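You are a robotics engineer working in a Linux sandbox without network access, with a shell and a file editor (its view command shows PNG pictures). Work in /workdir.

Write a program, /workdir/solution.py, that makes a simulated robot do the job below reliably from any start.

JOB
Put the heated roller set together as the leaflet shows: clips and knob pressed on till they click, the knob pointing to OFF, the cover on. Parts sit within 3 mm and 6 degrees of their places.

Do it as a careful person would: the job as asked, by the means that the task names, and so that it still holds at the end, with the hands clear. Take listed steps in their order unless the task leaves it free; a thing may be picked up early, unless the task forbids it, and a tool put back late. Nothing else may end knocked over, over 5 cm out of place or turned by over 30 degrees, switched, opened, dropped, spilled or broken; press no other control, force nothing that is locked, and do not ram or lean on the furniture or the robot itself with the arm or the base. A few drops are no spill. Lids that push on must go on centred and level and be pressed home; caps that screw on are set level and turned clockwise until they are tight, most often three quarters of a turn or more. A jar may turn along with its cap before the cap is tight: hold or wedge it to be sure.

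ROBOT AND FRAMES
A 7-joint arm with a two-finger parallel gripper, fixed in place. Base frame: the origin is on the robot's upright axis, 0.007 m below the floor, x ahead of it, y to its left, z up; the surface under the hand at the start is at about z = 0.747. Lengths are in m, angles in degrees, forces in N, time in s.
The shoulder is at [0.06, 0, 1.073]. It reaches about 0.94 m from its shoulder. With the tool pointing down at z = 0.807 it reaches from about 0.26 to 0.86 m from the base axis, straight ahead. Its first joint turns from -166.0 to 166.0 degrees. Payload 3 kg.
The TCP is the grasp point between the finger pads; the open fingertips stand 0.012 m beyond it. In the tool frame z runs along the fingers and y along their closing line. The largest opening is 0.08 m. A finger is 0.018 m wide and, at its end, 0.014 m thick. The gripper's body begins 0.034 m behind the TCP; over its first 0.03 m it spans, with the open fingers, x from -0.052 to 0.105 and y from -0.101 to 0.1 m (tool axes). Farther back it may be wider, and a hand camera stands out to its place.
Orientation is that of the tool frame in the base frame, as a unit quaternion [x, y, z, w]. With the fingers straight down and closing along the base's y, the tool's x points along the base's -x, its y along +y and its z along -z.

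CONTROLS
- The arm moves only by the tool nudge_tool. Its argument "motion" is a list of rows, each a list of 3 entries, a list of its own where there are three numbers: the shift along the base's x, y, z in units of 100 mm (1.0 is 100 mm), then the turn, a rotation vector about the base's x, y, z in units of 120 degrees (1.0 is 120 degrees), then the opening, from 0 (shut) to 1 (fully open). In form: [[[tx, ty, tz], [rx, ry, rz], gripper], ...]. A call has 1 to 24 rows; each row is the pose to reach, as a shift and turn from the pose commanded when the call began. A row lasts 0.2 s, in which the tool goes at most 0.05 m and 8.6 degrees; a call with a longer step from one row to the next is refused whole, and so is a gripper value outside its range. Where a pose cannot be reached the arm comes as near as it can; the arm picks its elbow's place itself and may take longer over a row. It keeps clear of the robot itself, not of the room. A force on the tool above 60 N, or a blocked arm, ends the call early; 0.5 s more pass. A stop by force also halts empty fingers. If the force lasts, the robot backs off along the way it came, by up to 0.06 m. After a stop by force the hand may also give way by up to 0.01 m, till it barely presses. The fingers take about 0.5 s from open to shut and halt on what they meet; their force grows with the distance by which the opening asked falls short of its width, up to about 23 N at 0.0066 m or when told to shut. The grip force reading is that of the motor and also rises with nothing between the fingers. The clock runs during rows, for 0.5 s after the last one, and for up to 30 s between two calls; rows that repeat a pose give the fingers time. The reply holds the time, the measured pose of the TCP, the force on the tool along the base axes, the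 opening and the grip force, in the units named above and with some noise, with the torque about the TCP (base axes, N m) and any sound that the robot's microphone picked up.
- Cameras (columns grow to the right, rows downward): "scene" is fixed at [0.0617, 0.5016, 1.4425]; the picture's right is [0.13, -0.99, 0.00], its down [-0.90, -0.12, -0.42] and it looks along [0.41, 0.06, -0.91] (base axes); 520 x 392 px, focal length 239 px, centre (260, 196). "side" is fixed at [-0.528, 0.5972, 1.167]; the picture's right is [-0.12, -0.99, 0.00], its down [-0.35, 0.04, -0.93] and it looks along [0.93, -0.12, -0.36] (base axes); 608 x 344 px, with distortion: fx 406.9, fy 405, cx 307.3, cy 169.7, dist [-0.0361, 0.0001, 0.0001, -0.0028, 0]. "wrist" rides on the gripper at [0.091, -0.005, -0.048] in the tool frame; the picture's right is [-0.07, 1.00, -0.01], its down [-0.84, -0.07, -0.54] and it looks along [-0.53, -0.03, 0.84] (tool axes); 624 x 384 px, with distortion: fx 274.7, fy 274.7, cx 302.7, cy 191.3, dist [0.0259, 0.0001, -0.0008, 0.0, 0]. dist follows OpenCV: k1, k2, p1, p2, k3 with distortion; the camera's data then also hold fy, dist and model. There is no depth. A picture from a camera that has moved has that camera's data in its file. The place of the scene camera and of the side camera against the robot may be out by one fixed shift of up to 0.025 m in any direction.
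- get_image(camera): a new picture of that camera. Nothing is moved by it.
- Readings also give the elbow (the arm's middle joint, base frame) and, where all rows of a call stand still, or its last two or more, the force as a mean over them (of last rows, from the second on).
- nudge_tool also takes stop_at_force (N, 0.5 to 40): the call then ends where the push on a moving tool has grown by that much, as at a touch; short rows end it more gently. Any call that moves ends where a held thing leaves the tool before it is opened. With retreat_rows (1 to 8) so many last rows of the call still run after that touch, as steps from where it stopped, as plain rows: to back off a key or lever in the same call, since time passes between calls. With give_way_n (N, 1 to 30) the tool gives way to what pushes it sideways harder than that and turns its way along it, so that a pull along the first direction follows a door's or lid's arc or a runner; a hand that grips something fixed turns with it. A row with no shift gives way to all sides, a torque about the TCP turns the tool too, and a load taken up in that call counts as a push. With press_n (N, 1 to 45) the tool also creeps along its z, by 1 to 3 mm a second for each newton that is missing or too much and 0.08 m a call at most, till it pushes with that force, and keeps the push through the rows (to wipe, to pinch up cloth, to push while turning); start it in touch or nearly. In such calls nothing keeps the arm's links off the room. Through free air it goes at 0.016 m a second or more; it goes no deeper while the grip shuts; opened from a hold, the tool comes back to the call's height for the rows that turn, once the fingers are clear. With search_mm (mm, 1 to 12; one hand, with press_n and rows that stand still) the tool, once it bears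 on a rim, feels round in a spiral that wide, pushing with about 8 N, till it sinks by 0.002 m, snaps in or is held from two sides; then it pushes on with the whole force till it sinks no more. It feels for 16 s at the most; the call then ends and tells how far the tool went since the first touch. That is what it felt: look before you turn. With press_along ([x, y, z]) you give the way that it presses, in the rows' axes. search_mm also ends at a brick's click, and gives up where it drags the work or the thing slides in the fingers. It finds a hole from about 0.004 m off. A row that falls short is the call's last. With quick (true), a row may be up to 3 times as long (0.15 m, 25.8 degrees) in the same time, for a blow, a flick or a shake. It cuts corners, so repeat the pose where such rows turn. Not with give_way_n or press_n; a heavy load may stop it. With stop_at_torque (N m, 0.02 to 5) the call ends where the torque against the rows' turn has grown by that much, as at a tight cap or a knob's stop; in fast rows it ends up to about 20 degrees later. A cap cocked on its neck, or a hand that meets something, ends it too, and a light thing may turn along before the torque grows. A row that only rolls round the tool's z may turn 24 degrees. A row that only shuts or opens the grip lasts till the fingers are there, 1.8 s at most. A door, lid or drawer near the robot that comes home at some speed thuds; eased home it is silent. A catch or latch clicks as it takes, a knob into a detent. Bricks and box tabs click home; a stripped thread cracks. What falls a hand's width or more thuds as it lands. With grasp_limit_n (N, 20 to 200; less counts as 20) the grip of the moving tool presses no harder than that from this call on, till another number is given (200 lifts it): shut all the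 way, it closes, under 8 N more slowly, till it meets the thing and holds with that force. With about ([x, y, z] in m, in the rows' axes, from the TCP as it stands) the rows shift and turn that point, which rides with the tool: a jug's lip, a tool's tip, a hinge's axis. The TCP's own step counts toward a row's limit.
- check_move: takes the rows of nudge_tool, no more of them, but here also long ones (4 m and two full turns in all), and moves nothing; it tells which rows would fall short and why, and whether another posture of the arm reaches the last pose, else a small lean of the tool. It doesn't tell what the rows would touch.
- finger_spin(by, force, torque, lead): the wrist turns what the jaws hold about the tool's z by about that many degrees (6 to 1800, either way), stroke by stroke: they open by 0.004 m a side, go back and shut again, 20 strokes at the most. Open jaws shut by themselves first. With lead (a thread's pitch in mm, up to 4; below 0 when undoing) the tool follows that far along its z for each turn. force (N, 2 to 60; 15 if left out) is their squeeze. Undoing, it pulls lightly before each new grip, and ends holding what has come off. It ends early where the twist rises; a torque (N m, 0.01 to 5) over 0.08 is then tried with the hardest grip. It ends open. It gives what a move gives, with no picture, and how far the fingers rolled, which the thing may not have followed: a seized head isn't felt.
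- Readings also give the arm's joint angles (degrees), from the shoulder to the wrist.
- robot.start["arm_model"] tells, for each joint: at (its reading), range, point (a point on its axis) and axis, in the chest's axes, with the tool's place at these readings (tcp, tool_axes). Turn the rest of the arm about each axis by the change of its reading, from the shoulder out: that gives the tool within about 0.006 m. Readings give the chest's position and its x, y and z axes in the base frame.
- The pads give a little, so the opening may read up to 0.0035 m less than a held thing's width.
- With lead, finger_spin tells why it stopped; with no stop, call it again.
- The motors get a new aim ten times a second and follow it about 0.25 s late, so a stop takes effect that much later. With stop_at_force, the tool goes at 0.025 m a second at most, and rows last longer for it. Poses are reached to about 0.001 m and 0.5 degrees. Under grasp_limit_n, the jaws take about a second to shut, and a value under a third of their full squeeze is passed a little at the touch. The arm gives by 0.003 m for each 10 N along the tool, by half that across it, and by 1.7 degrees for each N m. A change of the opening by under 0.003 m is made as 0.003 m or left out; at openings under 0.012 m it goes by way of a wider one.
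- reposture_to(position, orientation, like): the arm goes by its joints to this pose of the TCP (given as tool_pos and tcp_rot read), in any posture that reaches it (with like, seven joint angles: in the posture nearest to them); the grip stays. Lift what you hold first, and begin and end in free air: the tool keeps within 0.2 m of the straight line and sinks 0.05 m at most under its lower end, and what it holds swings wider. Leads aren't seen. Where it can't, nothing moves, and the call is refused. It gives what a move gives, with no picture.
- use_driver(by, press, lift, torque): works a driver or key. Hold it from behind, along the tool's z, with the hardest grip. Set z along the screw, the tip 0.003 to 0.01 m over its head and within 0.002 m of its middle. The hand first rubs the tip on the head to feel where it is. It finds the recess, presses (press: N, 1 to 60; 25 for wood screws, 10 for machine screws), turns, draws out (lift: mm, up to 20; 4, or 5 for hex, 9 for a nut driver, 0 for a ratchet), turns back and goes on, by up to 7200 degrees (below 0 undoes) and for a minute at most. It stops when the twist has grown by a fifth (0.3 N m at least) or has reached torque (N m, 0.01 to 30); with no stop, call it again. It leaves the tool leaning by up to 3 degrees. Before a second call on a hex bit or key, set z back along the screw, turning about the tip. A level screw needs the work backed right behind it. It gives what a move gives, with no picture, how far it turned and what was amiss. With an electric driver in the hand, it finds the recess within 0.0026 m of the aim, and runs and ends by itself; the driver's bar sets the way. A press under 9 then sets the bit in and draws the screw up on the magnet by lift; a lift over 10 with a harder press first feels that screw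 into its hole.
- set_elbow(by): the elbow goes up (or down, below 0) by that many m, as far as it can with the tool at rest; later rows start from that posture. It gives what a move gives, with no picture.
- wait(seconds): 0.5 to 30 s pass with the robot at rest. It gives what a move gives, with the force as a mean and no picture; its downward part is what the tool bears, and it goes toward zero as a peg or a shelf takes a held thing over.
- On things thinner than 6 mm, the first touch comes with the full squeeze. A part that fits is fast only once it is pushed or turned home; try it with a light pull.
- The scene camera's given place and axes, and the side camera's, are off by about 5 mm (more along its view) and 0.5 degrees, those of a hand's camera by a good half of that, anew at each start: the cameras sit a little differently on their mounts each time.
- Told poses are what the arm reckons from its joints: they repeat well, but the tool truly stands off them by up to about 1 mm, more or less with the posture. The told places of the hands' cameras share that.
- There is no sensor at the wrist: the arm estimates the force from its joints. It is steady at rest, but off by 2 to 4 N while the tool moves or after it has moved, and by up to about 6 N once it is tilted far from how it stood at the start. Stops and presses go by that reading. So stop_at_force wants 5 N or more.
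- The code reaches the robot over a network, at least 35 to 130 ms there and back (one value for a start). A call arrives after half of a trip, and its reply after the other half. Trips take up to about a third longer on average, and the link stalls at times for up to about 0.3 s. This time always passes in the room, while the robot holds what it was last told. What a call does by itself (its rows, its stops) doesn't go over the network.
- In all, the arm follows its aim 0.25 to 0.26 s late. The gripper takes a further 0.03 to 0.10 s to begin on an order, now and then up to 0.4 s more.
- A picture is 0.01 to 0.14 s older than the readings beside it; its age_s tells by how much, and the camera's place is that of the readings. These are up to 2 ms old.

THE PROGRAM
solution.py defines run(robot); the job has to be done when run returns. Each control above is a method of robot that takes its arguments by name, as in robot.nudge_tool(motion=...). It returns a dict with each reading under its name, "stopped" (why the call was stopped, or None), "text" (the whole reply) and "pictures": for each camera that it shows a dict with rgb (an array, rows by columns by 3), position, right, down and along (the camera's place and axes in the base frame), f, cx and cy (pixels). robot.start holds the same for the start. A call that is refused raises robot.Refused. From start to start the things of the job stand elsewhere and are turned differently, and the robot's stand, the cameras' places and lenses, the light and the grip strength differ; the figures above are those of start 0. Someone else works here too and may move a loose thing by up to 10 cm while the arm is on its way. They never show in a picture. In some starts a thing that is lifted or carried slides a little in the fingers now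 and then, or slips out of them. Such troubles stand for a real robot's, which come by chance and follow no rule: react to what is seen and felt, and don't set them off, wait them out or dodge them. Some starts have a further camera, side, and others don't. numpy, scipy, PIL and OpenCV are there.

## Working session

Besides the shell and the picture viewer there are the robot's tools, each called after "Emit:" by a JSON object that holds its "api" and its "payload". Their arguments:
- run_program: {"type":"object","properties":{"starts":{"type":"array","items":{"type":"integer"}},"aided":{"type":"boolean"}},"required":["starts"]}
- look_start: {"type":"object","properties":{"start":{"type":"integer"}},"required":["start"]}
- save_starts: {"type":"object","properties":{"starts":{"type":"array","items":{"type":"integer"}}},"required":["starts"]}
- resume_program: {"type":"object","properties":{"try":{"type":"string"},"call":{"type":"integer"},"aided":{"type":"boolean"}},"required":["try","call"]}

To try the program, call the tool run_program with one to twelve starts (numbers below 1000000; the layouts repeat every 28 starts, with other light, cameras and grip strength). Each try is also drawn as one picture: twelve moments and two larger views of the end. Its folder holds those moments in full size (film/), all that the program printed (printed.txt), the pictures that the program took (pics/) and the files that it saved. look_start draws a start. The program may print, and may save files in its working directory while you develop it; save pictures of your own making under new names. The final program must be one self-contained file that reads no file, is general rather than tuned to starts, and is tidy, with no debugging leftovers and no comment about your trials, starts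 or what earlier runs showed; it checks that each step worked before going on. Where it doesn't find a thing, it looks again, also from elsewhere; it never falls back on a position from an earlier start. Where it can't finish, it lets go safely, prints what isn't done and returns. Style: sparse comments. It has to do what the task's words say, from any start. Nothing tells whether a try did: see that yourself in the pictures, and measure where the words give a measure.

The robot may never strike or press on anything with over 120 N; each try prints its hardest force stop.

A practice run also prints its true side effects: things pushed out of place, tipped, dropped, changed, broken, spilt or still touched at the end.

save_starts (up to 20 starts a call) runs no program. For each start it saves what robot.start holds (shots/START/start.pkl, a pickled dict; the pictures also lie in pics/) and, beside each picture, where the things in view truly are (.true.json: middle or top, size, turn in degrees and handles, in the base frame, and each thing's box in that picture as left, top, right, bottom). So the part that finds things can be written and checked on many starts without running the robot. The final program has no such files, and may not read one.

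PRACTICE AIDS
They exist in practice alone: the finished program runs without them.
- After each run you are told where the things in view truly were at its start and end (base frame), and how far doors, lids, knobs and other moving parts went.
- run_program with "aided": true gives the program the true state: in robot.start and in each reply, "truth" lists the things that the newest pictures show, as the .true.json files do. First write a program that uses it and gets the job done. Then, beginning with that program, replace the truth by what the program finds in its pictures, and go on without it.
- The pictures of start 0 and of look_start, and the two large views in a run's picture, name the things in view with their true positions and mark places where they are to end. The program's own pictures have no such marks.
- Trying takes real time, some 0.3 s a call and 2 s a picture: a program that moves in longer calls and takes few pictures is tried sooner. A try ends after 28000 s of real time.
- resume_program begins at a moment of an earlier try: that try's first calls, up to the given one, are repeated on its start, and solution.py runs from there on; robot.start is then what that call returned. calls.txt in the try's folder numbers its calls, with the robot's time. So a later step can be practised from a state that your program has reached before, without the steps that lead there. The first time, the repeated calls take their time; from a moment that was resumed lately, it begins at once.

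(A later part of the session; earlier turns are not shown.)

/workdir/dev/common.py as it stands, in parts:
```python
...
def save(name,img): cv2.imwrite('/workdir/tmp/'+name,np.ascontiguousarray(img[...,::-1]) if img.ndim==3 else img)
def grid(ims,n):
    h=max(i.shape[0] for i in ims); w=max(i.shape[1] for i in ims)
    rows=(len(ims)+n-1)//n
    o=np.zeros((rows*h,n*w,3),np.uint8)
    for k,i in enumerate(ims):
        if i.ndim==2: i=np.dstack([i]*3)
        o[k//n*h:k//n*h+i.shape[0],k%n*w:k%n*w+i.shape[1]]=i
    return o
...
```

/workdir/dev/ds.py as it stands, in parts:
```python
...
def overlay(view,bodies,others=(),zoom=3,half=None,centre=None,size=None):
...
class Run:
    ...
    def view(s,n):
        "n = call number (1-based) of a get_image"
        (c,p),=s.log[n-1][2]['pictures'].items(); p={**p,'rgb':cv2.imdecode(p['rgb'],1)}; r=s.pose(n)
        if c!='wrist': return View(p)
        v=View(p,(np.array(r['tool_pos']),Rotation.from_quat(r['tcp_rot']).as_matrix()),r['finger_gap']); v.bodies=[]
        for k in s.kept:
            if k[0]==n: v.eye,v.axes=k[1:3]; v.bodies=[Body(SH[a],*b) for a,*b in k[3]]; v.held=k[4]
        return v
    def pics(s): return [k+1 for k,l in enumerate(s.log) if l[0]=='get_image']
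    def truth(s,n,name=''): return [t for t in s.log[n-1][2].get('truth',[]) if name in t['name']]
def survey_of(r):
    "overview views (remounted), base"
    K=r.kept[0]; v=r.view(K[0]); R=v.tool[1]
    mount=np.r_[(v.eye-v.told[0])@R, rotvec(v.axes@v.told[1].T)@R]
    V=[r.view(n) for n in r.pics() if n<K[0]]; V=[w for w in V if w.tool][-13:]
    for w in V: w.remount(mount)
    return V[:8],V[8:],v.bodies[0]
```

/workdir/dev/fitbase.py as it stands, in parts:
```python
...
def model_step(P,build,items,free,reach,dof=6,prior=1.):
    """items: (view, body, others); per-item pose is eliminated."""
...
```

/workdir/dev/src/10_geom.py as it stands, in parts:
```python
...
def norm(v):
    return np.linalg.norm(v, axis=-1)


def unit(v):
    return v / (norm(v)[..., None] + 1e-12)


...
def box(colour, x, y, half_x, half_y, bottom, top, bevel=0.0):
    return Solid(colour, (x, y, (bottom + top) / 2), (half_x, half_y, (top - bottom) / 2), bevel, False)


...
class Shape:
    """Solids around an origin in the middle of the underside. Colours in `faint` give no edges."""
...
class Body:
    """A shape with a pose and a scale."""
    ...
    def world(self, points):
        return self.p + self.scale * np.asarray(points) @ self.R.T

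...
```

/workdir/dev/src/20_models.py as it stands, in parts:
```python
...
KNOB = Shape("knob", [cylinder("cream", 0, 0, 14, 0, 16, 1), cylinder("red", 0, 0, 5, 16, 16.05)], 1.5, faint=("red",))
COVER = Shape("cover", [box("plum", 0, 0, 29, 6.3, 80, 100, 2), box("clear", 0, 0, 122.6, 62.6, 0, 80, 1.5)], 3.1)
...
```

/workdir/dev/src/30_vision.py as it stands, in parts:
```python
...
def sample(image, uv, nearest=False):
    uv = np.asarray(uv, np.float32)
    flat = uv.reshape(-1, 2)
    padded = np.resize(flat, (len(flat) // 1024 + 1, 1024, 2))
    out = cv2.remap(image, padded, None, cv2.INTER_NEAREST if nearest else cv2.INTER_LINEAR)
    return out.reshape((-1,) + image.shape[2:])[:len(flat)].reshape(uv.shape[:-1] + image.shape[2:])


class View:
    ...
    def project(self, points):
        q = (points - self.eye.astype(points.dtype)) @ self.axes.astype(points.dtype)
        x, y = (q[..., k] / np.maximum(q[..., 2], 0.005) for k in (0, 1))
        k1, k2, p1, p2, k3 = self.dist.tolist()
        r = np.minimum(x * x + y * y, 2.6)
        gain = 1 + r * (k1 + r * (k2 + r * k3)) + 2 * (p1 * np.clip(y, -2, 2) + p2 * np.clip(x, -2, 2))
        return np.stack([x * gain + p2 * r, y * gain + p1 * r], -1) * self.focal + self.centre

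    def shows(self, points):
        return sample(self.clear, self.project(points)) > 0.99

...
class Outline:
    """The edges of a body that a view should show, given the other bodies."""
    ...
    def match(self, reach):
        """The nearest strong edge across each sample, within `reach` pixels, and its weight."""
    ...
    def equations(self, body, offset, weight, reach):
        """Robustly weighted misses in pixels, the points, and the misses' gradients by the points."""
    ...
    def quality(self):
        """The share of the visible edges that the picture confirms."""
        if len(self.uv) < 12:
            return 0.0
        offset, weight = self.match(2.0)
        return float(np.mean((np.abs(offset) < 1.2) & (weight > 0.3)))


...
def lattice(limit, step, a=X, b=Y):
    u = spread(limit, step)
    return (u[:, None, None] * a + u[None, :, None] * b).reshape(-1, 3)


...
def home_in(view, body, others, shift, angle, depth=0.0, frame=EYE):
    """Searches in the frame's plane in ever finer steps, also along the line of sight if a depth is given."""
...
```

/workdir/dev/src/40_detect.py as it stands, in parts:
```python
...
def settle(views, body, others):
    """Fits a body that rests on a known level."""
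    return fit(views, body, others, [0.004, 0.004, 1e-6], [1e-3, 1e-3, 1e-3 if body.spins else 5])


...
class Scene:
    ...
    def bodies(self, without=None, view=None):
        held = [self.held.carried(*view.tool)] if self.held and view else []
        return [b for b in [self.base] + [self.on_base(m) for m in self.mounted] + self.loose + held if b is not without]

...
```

View /workdir/tmp/a.png

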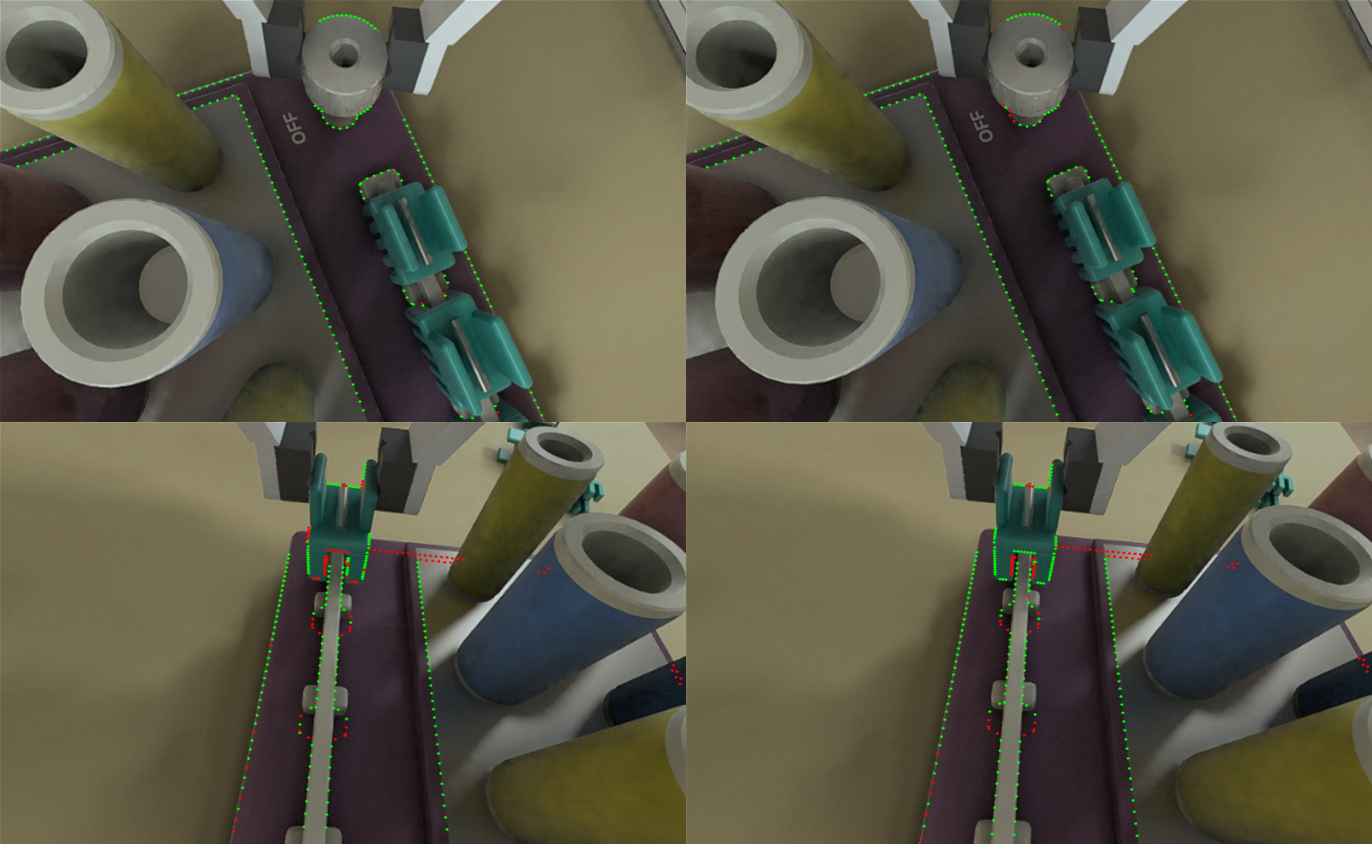

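```bash
cd /workdir/dev; cat > t.py <<'E'
from ds import *
def dq(v,b,others):
    o=Outline(v,b,others)
    if len(o.uv)<12: return 0,0,0,0,0
    off,w=o.match(2.); ok=(np.abs(off)<1.2)&(w>.3)
    s=o.equations(b,0*off,1+0*w,2.)[2]@b.R[:,:2]; s=unit(s)**4
    return len(ok),*(ok@s/s.sum(0)).round(2),*s.sum(0).round()
r=Run('013_start2'); print(r.truth(516,'knob')); print(Run('013_start24').truth(67,'pink'))
last=None
for K in r.kept:
    if 195<K[0]<260:
        v=r.view(K[0]); print(K[0],(v.bodies[0].p[:2]*1e3).round(1),round(norm(v.eye-v.bodies[0].p),2),np.array(dq(v,v.bodies[0],v.bodies[1:])))
A=[]
for s in (12,24,8,16,20):
    r=Run(f'013_start{s}'); P=np.array([K[3][0][1] for K in r.kept]); print(s,'jump',(np.sort(norm(np.diff(P,axis=0)))[-6:]*1e3).round(1))
    for K in r.kept[::2]:
        v=r.view(K[0]); q=dq(v,v.bodies[0],v.bodies[1:])
        if q[0]>=120: A.append((min(q[1:3]),min(q[3:]),s,K[0]))
A=np.array(sorted(A)); print(len(A),np.percentile(A[:,:2],[2,10,50],axis=0)); print(A[:10])
E
python t.py
```

```text
[{'name': 'cream heat knob', 'centre': [0.506, 0.475, 0.791], 'size': [0.027, 0.027, 0.015], 'yaw': -97.0, 'tilt': 180, 'foot_top_z': [0.783, 0.798]}]
[{'name': 'pink set roller', 'centre': [0.412, 0.645, 0.775], 'size': [0.036, 0.036, 0.058], 'yaw': 61.0, 'tilt': 0, 'foot_top_z': [0.746, 0.804]}, {'name': 'pink set roller', 'centre': [0.19, 0.629, 0.775], 'size': [0.036, 0.036, 0.058], 'yaw': -32.0, 'tilt': 0, 'foot_top_z': [0.746, 0.804]}, {'name': 'pink set roller', 'centre': [0.343, 0.463, 0.764], 'size': [0.036, 0.036, 0.058], 'yaw': -95.0, 'tilt': 90, 'foot_top_z': [0.746, 0.782]}]
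197 [545.3 375.4] 0.23 [401.     0.96   0.99  81.   292.  ]
199 [545.2 375. ] 0.2 [318.     0.98   0.98  54.   243.  ]
205 [545.2 375.3] 0.19 [270.     0.98   1.    37.   226.  ]
208 [544.9 375. ] 0.27 [186.     1.     0.99  64.   116.  ]
216 [544.9 375. ] 0.46 [0 0 0 0 0]
224 [538.4 375.7] 0.56 [260.     0.94   0.74 100.   149.  ]
231 [539.9 378.8] 0.45 [244.     0.79   0.91  91.   153.  ]
238 [539.9 378.8] 0.5 [38.    0.93  0.87 29.    8.  ]
242 [539.9 378.8] 0.35 [0 0 0 0 0]
249 [538.6 379.1] 0.21 [249.     0.37   0.9   59.   189.  ]
251 [537.9 379.6] 0.15 [191.     0.1    0.85  39.   151.  ]
258 [538.  379.6] 0.15 [194.     0.1    0.86  39.   154.  ]
12 jump [ 2.   2.2  2.3  2.4  3.  38.3]
24 jump [1.6 1.7 2.  2.  2.1 2.1]
8 jump [2.4 2.9 3.1 3.2 4.9 5.8]
16 jump [0.9 1.  1.  1.2 1.2 2. ]
20 jump [4.  4.5 5.3 5.4 5.4 6.1]
183 [[ 0.493 15.   ]
 [ 0.652 34.2  ]
 [ 0.88  94.   ]]
[[  0.37  99.    20.   259.  ]
 [  0.47  15.     8.   305.  ]
 [  0.48  15.    12.   133.  ]
 [  0.48 134.    16.   200.  ]
 [  0.5   41.    16.   375.  ]
 [  0.55  83.     8.    40.  ]
 [  0.58  94.    24.   440.  ]
 [  0.59  41.    16.   361.  ]
 [  0.59 131.    12.   475.  ]
 [  0.61  15.    16.   314.  ]]
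```

```bash
cd /workdir/dev; cat > t2.py <<'E'
from ds import *
def red(v,k):
    face=lattice(.013,.00025); face=face[norm(face)<.0125]; P=k.world(face+KNOB.high[2]*Z); seen=v.shows(P)
    if seen.mean()<.9: return None
    L=sample(v.logs,v.project(P[seen])); L=L-np.median(L,0); a=L@[1,-1.2,0]; b=L@[1,-1,0]
    return norm(v.eye-k.p),a.max(),b.max(),np.mean(b>.5*b.max())
for s in (2,12,24,8,16,20):
    r=Run(f'013_start{s}'); out=[]
    V,C,_=survey_of(r); k=[b for b in r.view(r.kept[0][0]).bodies if b.shape is KNOB][0]
    out=[q for q in (red(v,k) for v in V) if q]; print(s,'survey',np.array(out).round(2).tolist()[:4])
    out=[]
    for K in r.kept:
        if s==2 and K[0] in (499,505,508,509,514,553,554,923) or s!=2 and K[0]%5==0:
            v=r.view(K[0]); k=[b for b in v.bodies if b.shape is KNOB]
            q=k and red(v,k[0])
            if q and q[0]<.3: out.append((K[0],*q))
    print('   ',np.array(out).round(2).tolist()[:6])
r=Run('013_start24'); ims=[]
for n in (67,71,77,214,231,241):
    v=r.view(max(k for k in r.pics() if k<=n)); b=[b for b in v.bodies if 'roller' in b.shape.name and b.tilt>5][-1]; ims.append(overlay(v,[],half=70,size=330,centre=b.middle))
r=Run('013_start2')
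for n in (505,554):
    v=r.view(max(k for k in r.pics() if k<=n)); b=[b for b in v.bodies if b.shape is KNOB][-1]; ims.append(overlay(v,[],half=40,size=330,centre=b.middle))
save('a.png',grid(ims,4))
E
python t2.py
```

```text
2 survey [[0.51, 0.73, 0.54, 0.06], [0.49, 0.65, 0.47, 0.06], [0.44, 0.83, 0.62, 0.05], [0.4, 0.82, 0.61, 0.05]]
    [[505.0, 0.27, 0.41, 0.02, 0.02], [508.0, 0.22, 0.41, 0.03, 0.01], [554.0, 0.21, 0.32, 0.02, 0.01], [923.0, 0.28, 1.14, 0.89, 0.06]]
12 survey [[0.55, 0.4, 0.29, 0.08], [0.62, 0.4, 0.29, 0.07], [0.59, 0.74, 0.56, 0.06], [0.48, 0.6, 0.46, 0.07]]
    [[355.0, 0.17, 1.51, 1.22, 0.08], [475.0, 0.27, 0.47, 0.36, 0.05]]
24 survey [[0.63, 0.17, 0.12, 0.13], [0.56, 0.67, 0.51, 0.06], [0.48, 0.44, 0.33, 0.08], [0.49, 0.39, 0.28, 0.08]]
    [[285.0, 0.22, 1.39, 1.13, 0.07], [540.0, 0.17, 1.36, 1.1, 0.07], [565.0, 0.29, 0.43, 0.32, 0.08]]
8 survey [[0.56, 0.43, 0.31, 0.08], [0.51, 0.79, 0.6, 0.05], [0.44, 0.78, 0.59, 0.06], [0.45, 0.88, 0.67, 0.05]]
    [[325.0, 0.24, 1.12, 0.89, 0.06], [445.0, 0.19, 1.24, 0.99, 0.08], [480.0, 0.17, 1.18, 0.92, 0.08]]
16 survey [[0.53, 0.22, 0.14, 0.1], [0.61, 0.25, 0.16, 0.09], [0.59, 0.46, 0.33, 0.06], [0.47, 0.43, 0.31, 0.06]]
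    []
20 survey [[0.44, 1.04, 0.81, 0.05], [0.52, 1.3, 1.05, 0.06]]
    [[445.0, 0.26, 1.22, 0.98, 0.08], [450.0, 0.27, 1.22, 0.98, 0.08], [455.0, 0.27, 1.2, 0.96, 0.08], [460.0, 0.27, 1.21, 0.97, 0.08], [465.0, 0.27, 1.2, 0.96, 0.08], [470.0, 0.27, 1.19, 0.95, 0.08]]Traceback (most recent call last):
  File "/workdir/dev/t2.py", line 20, in <module>
    v=r.view(max(k for k in r.pics() if k<=n)); b=[b for b in v.bodies if 'roller' in b.shape.name and b.tilt>5][-1]; ims.append(overlay(v,[],half=70,size=330,centre=b.middle))
                                                  ~~~~~~~~~~~~~~~~~~~~~~~~~~~~~~~~~~~~~~~~~~~~~~~~~~~~~~~~~~~~~~^^^^
IndexError: list index out of range
```

View /workdir/tmp/a.png

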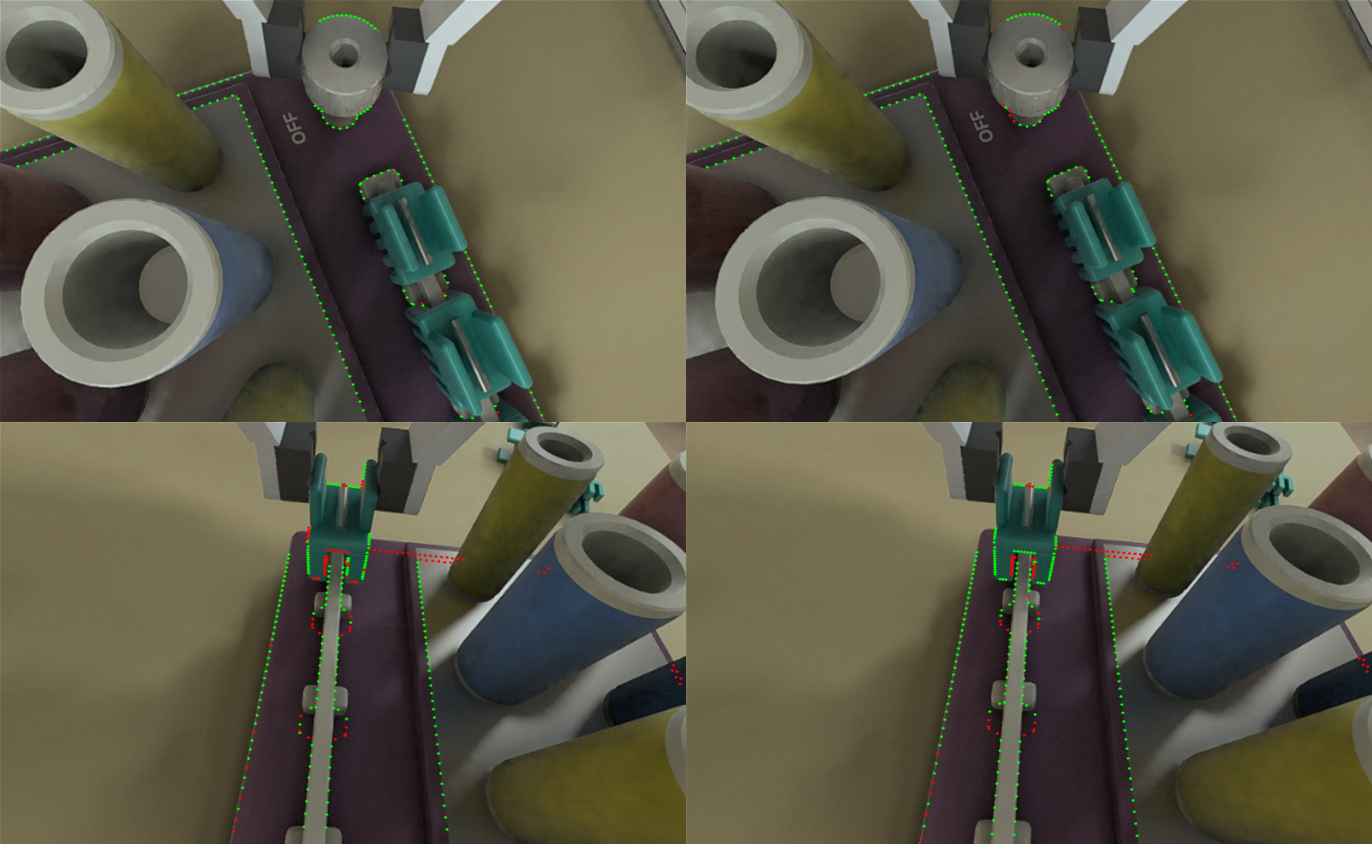

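```bash
cd /workdir/dev; cat > t2.py <<'E'
from fitbase import *
r=Run('013_start24'); ims=[]
print([(t['name'][:4],t['tilt']) for t in r.truth(r.pics()[-1],'roller')])
for n in r.pics():
    if 60<n<90 or 210<n<255:
        v=r.view(n); b=[b for b in v.bodies if 'roller' in b.shape.name and b.tilt>5]
        if b and v.shows(b[-1].middle): ims.append(overlay(v,[],half=70,size=260,centre=b[-1].middle))
v=r.view(max(k for k in r.pics() if k<=545)); ims=ims[:7]
I=[]
for s in (2,8,12,16,20,24):
    r=Run(f'013_start{s}'); got=[]; c=None
    for K in r.kept:
        c=next((Body(COVER,*b[1:]) for b in K[3] if b[0]=='cover'),c)
        if not K[4] and norm(K[1]-c.world(COVER.spot))<.22:
            v=r.view(K[0])
            if v.shows(c.world(COVER.spot)): got.append((v,c,()))
    I+=got[-8:]
def build(P):
    g=type('o',(),P); return Shape('c',[box('plum',0,0,g.x,g.y,g.z0,g.z1,g.b)],1.5)
P=dict(x=29,y=6.3,z0=80,z1=100,b=2.5)
I=[(v,home_in(v,Body(build(P),b.p,b.R,b.scale),(),.006,3)[1],()) for v,b,_ in I]
for reach in (4,3,2,2):
    sh=build(P); I=[(v,settle([v],Body(sh,b.p,b.R,b.scale),()),()) for v,b,_ in I]
    P,sd=model_step(P,build,I,list(P),reach,np.array([.002,.002,.0003,.05,.05,2]),1)
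print(len(I),P,np.round([Outline(v,b).quality() for v,b,_ in I],2))
ims+=[overlay(v,[b],half=80,size=260,centre=b.middle) for v,b,_ in I[::len(I)//3][:3]]
save('a.png',grid(ims,5))
E
python t2.py
```

```text
[('plum', 0), ('pink', 0), ('blue', 0), ('pink', 0), ('pink', 0), ('yell', 0), ('blue', 0), ('yell', 0), ('blue', 0), ('yell', 0), ('clea', 0)]
38 {'x': 29.412, 'y': 6.698, 'z0': 77.702, 'z1': 100.91, 'b': 3.566} [1.   1.   0.99 1.   0.98 0.98 0.97 0.99 0.96 0.96 0.97 0.97 1.   0.85 1.   1.   0.98 0.97 1.   1.   1.   1.   1.   1.   1.   1.   0.98 0.96 0.97 0.98 0.96 1.   0.96 0.97 0.85 1.   1.   0.99]
```

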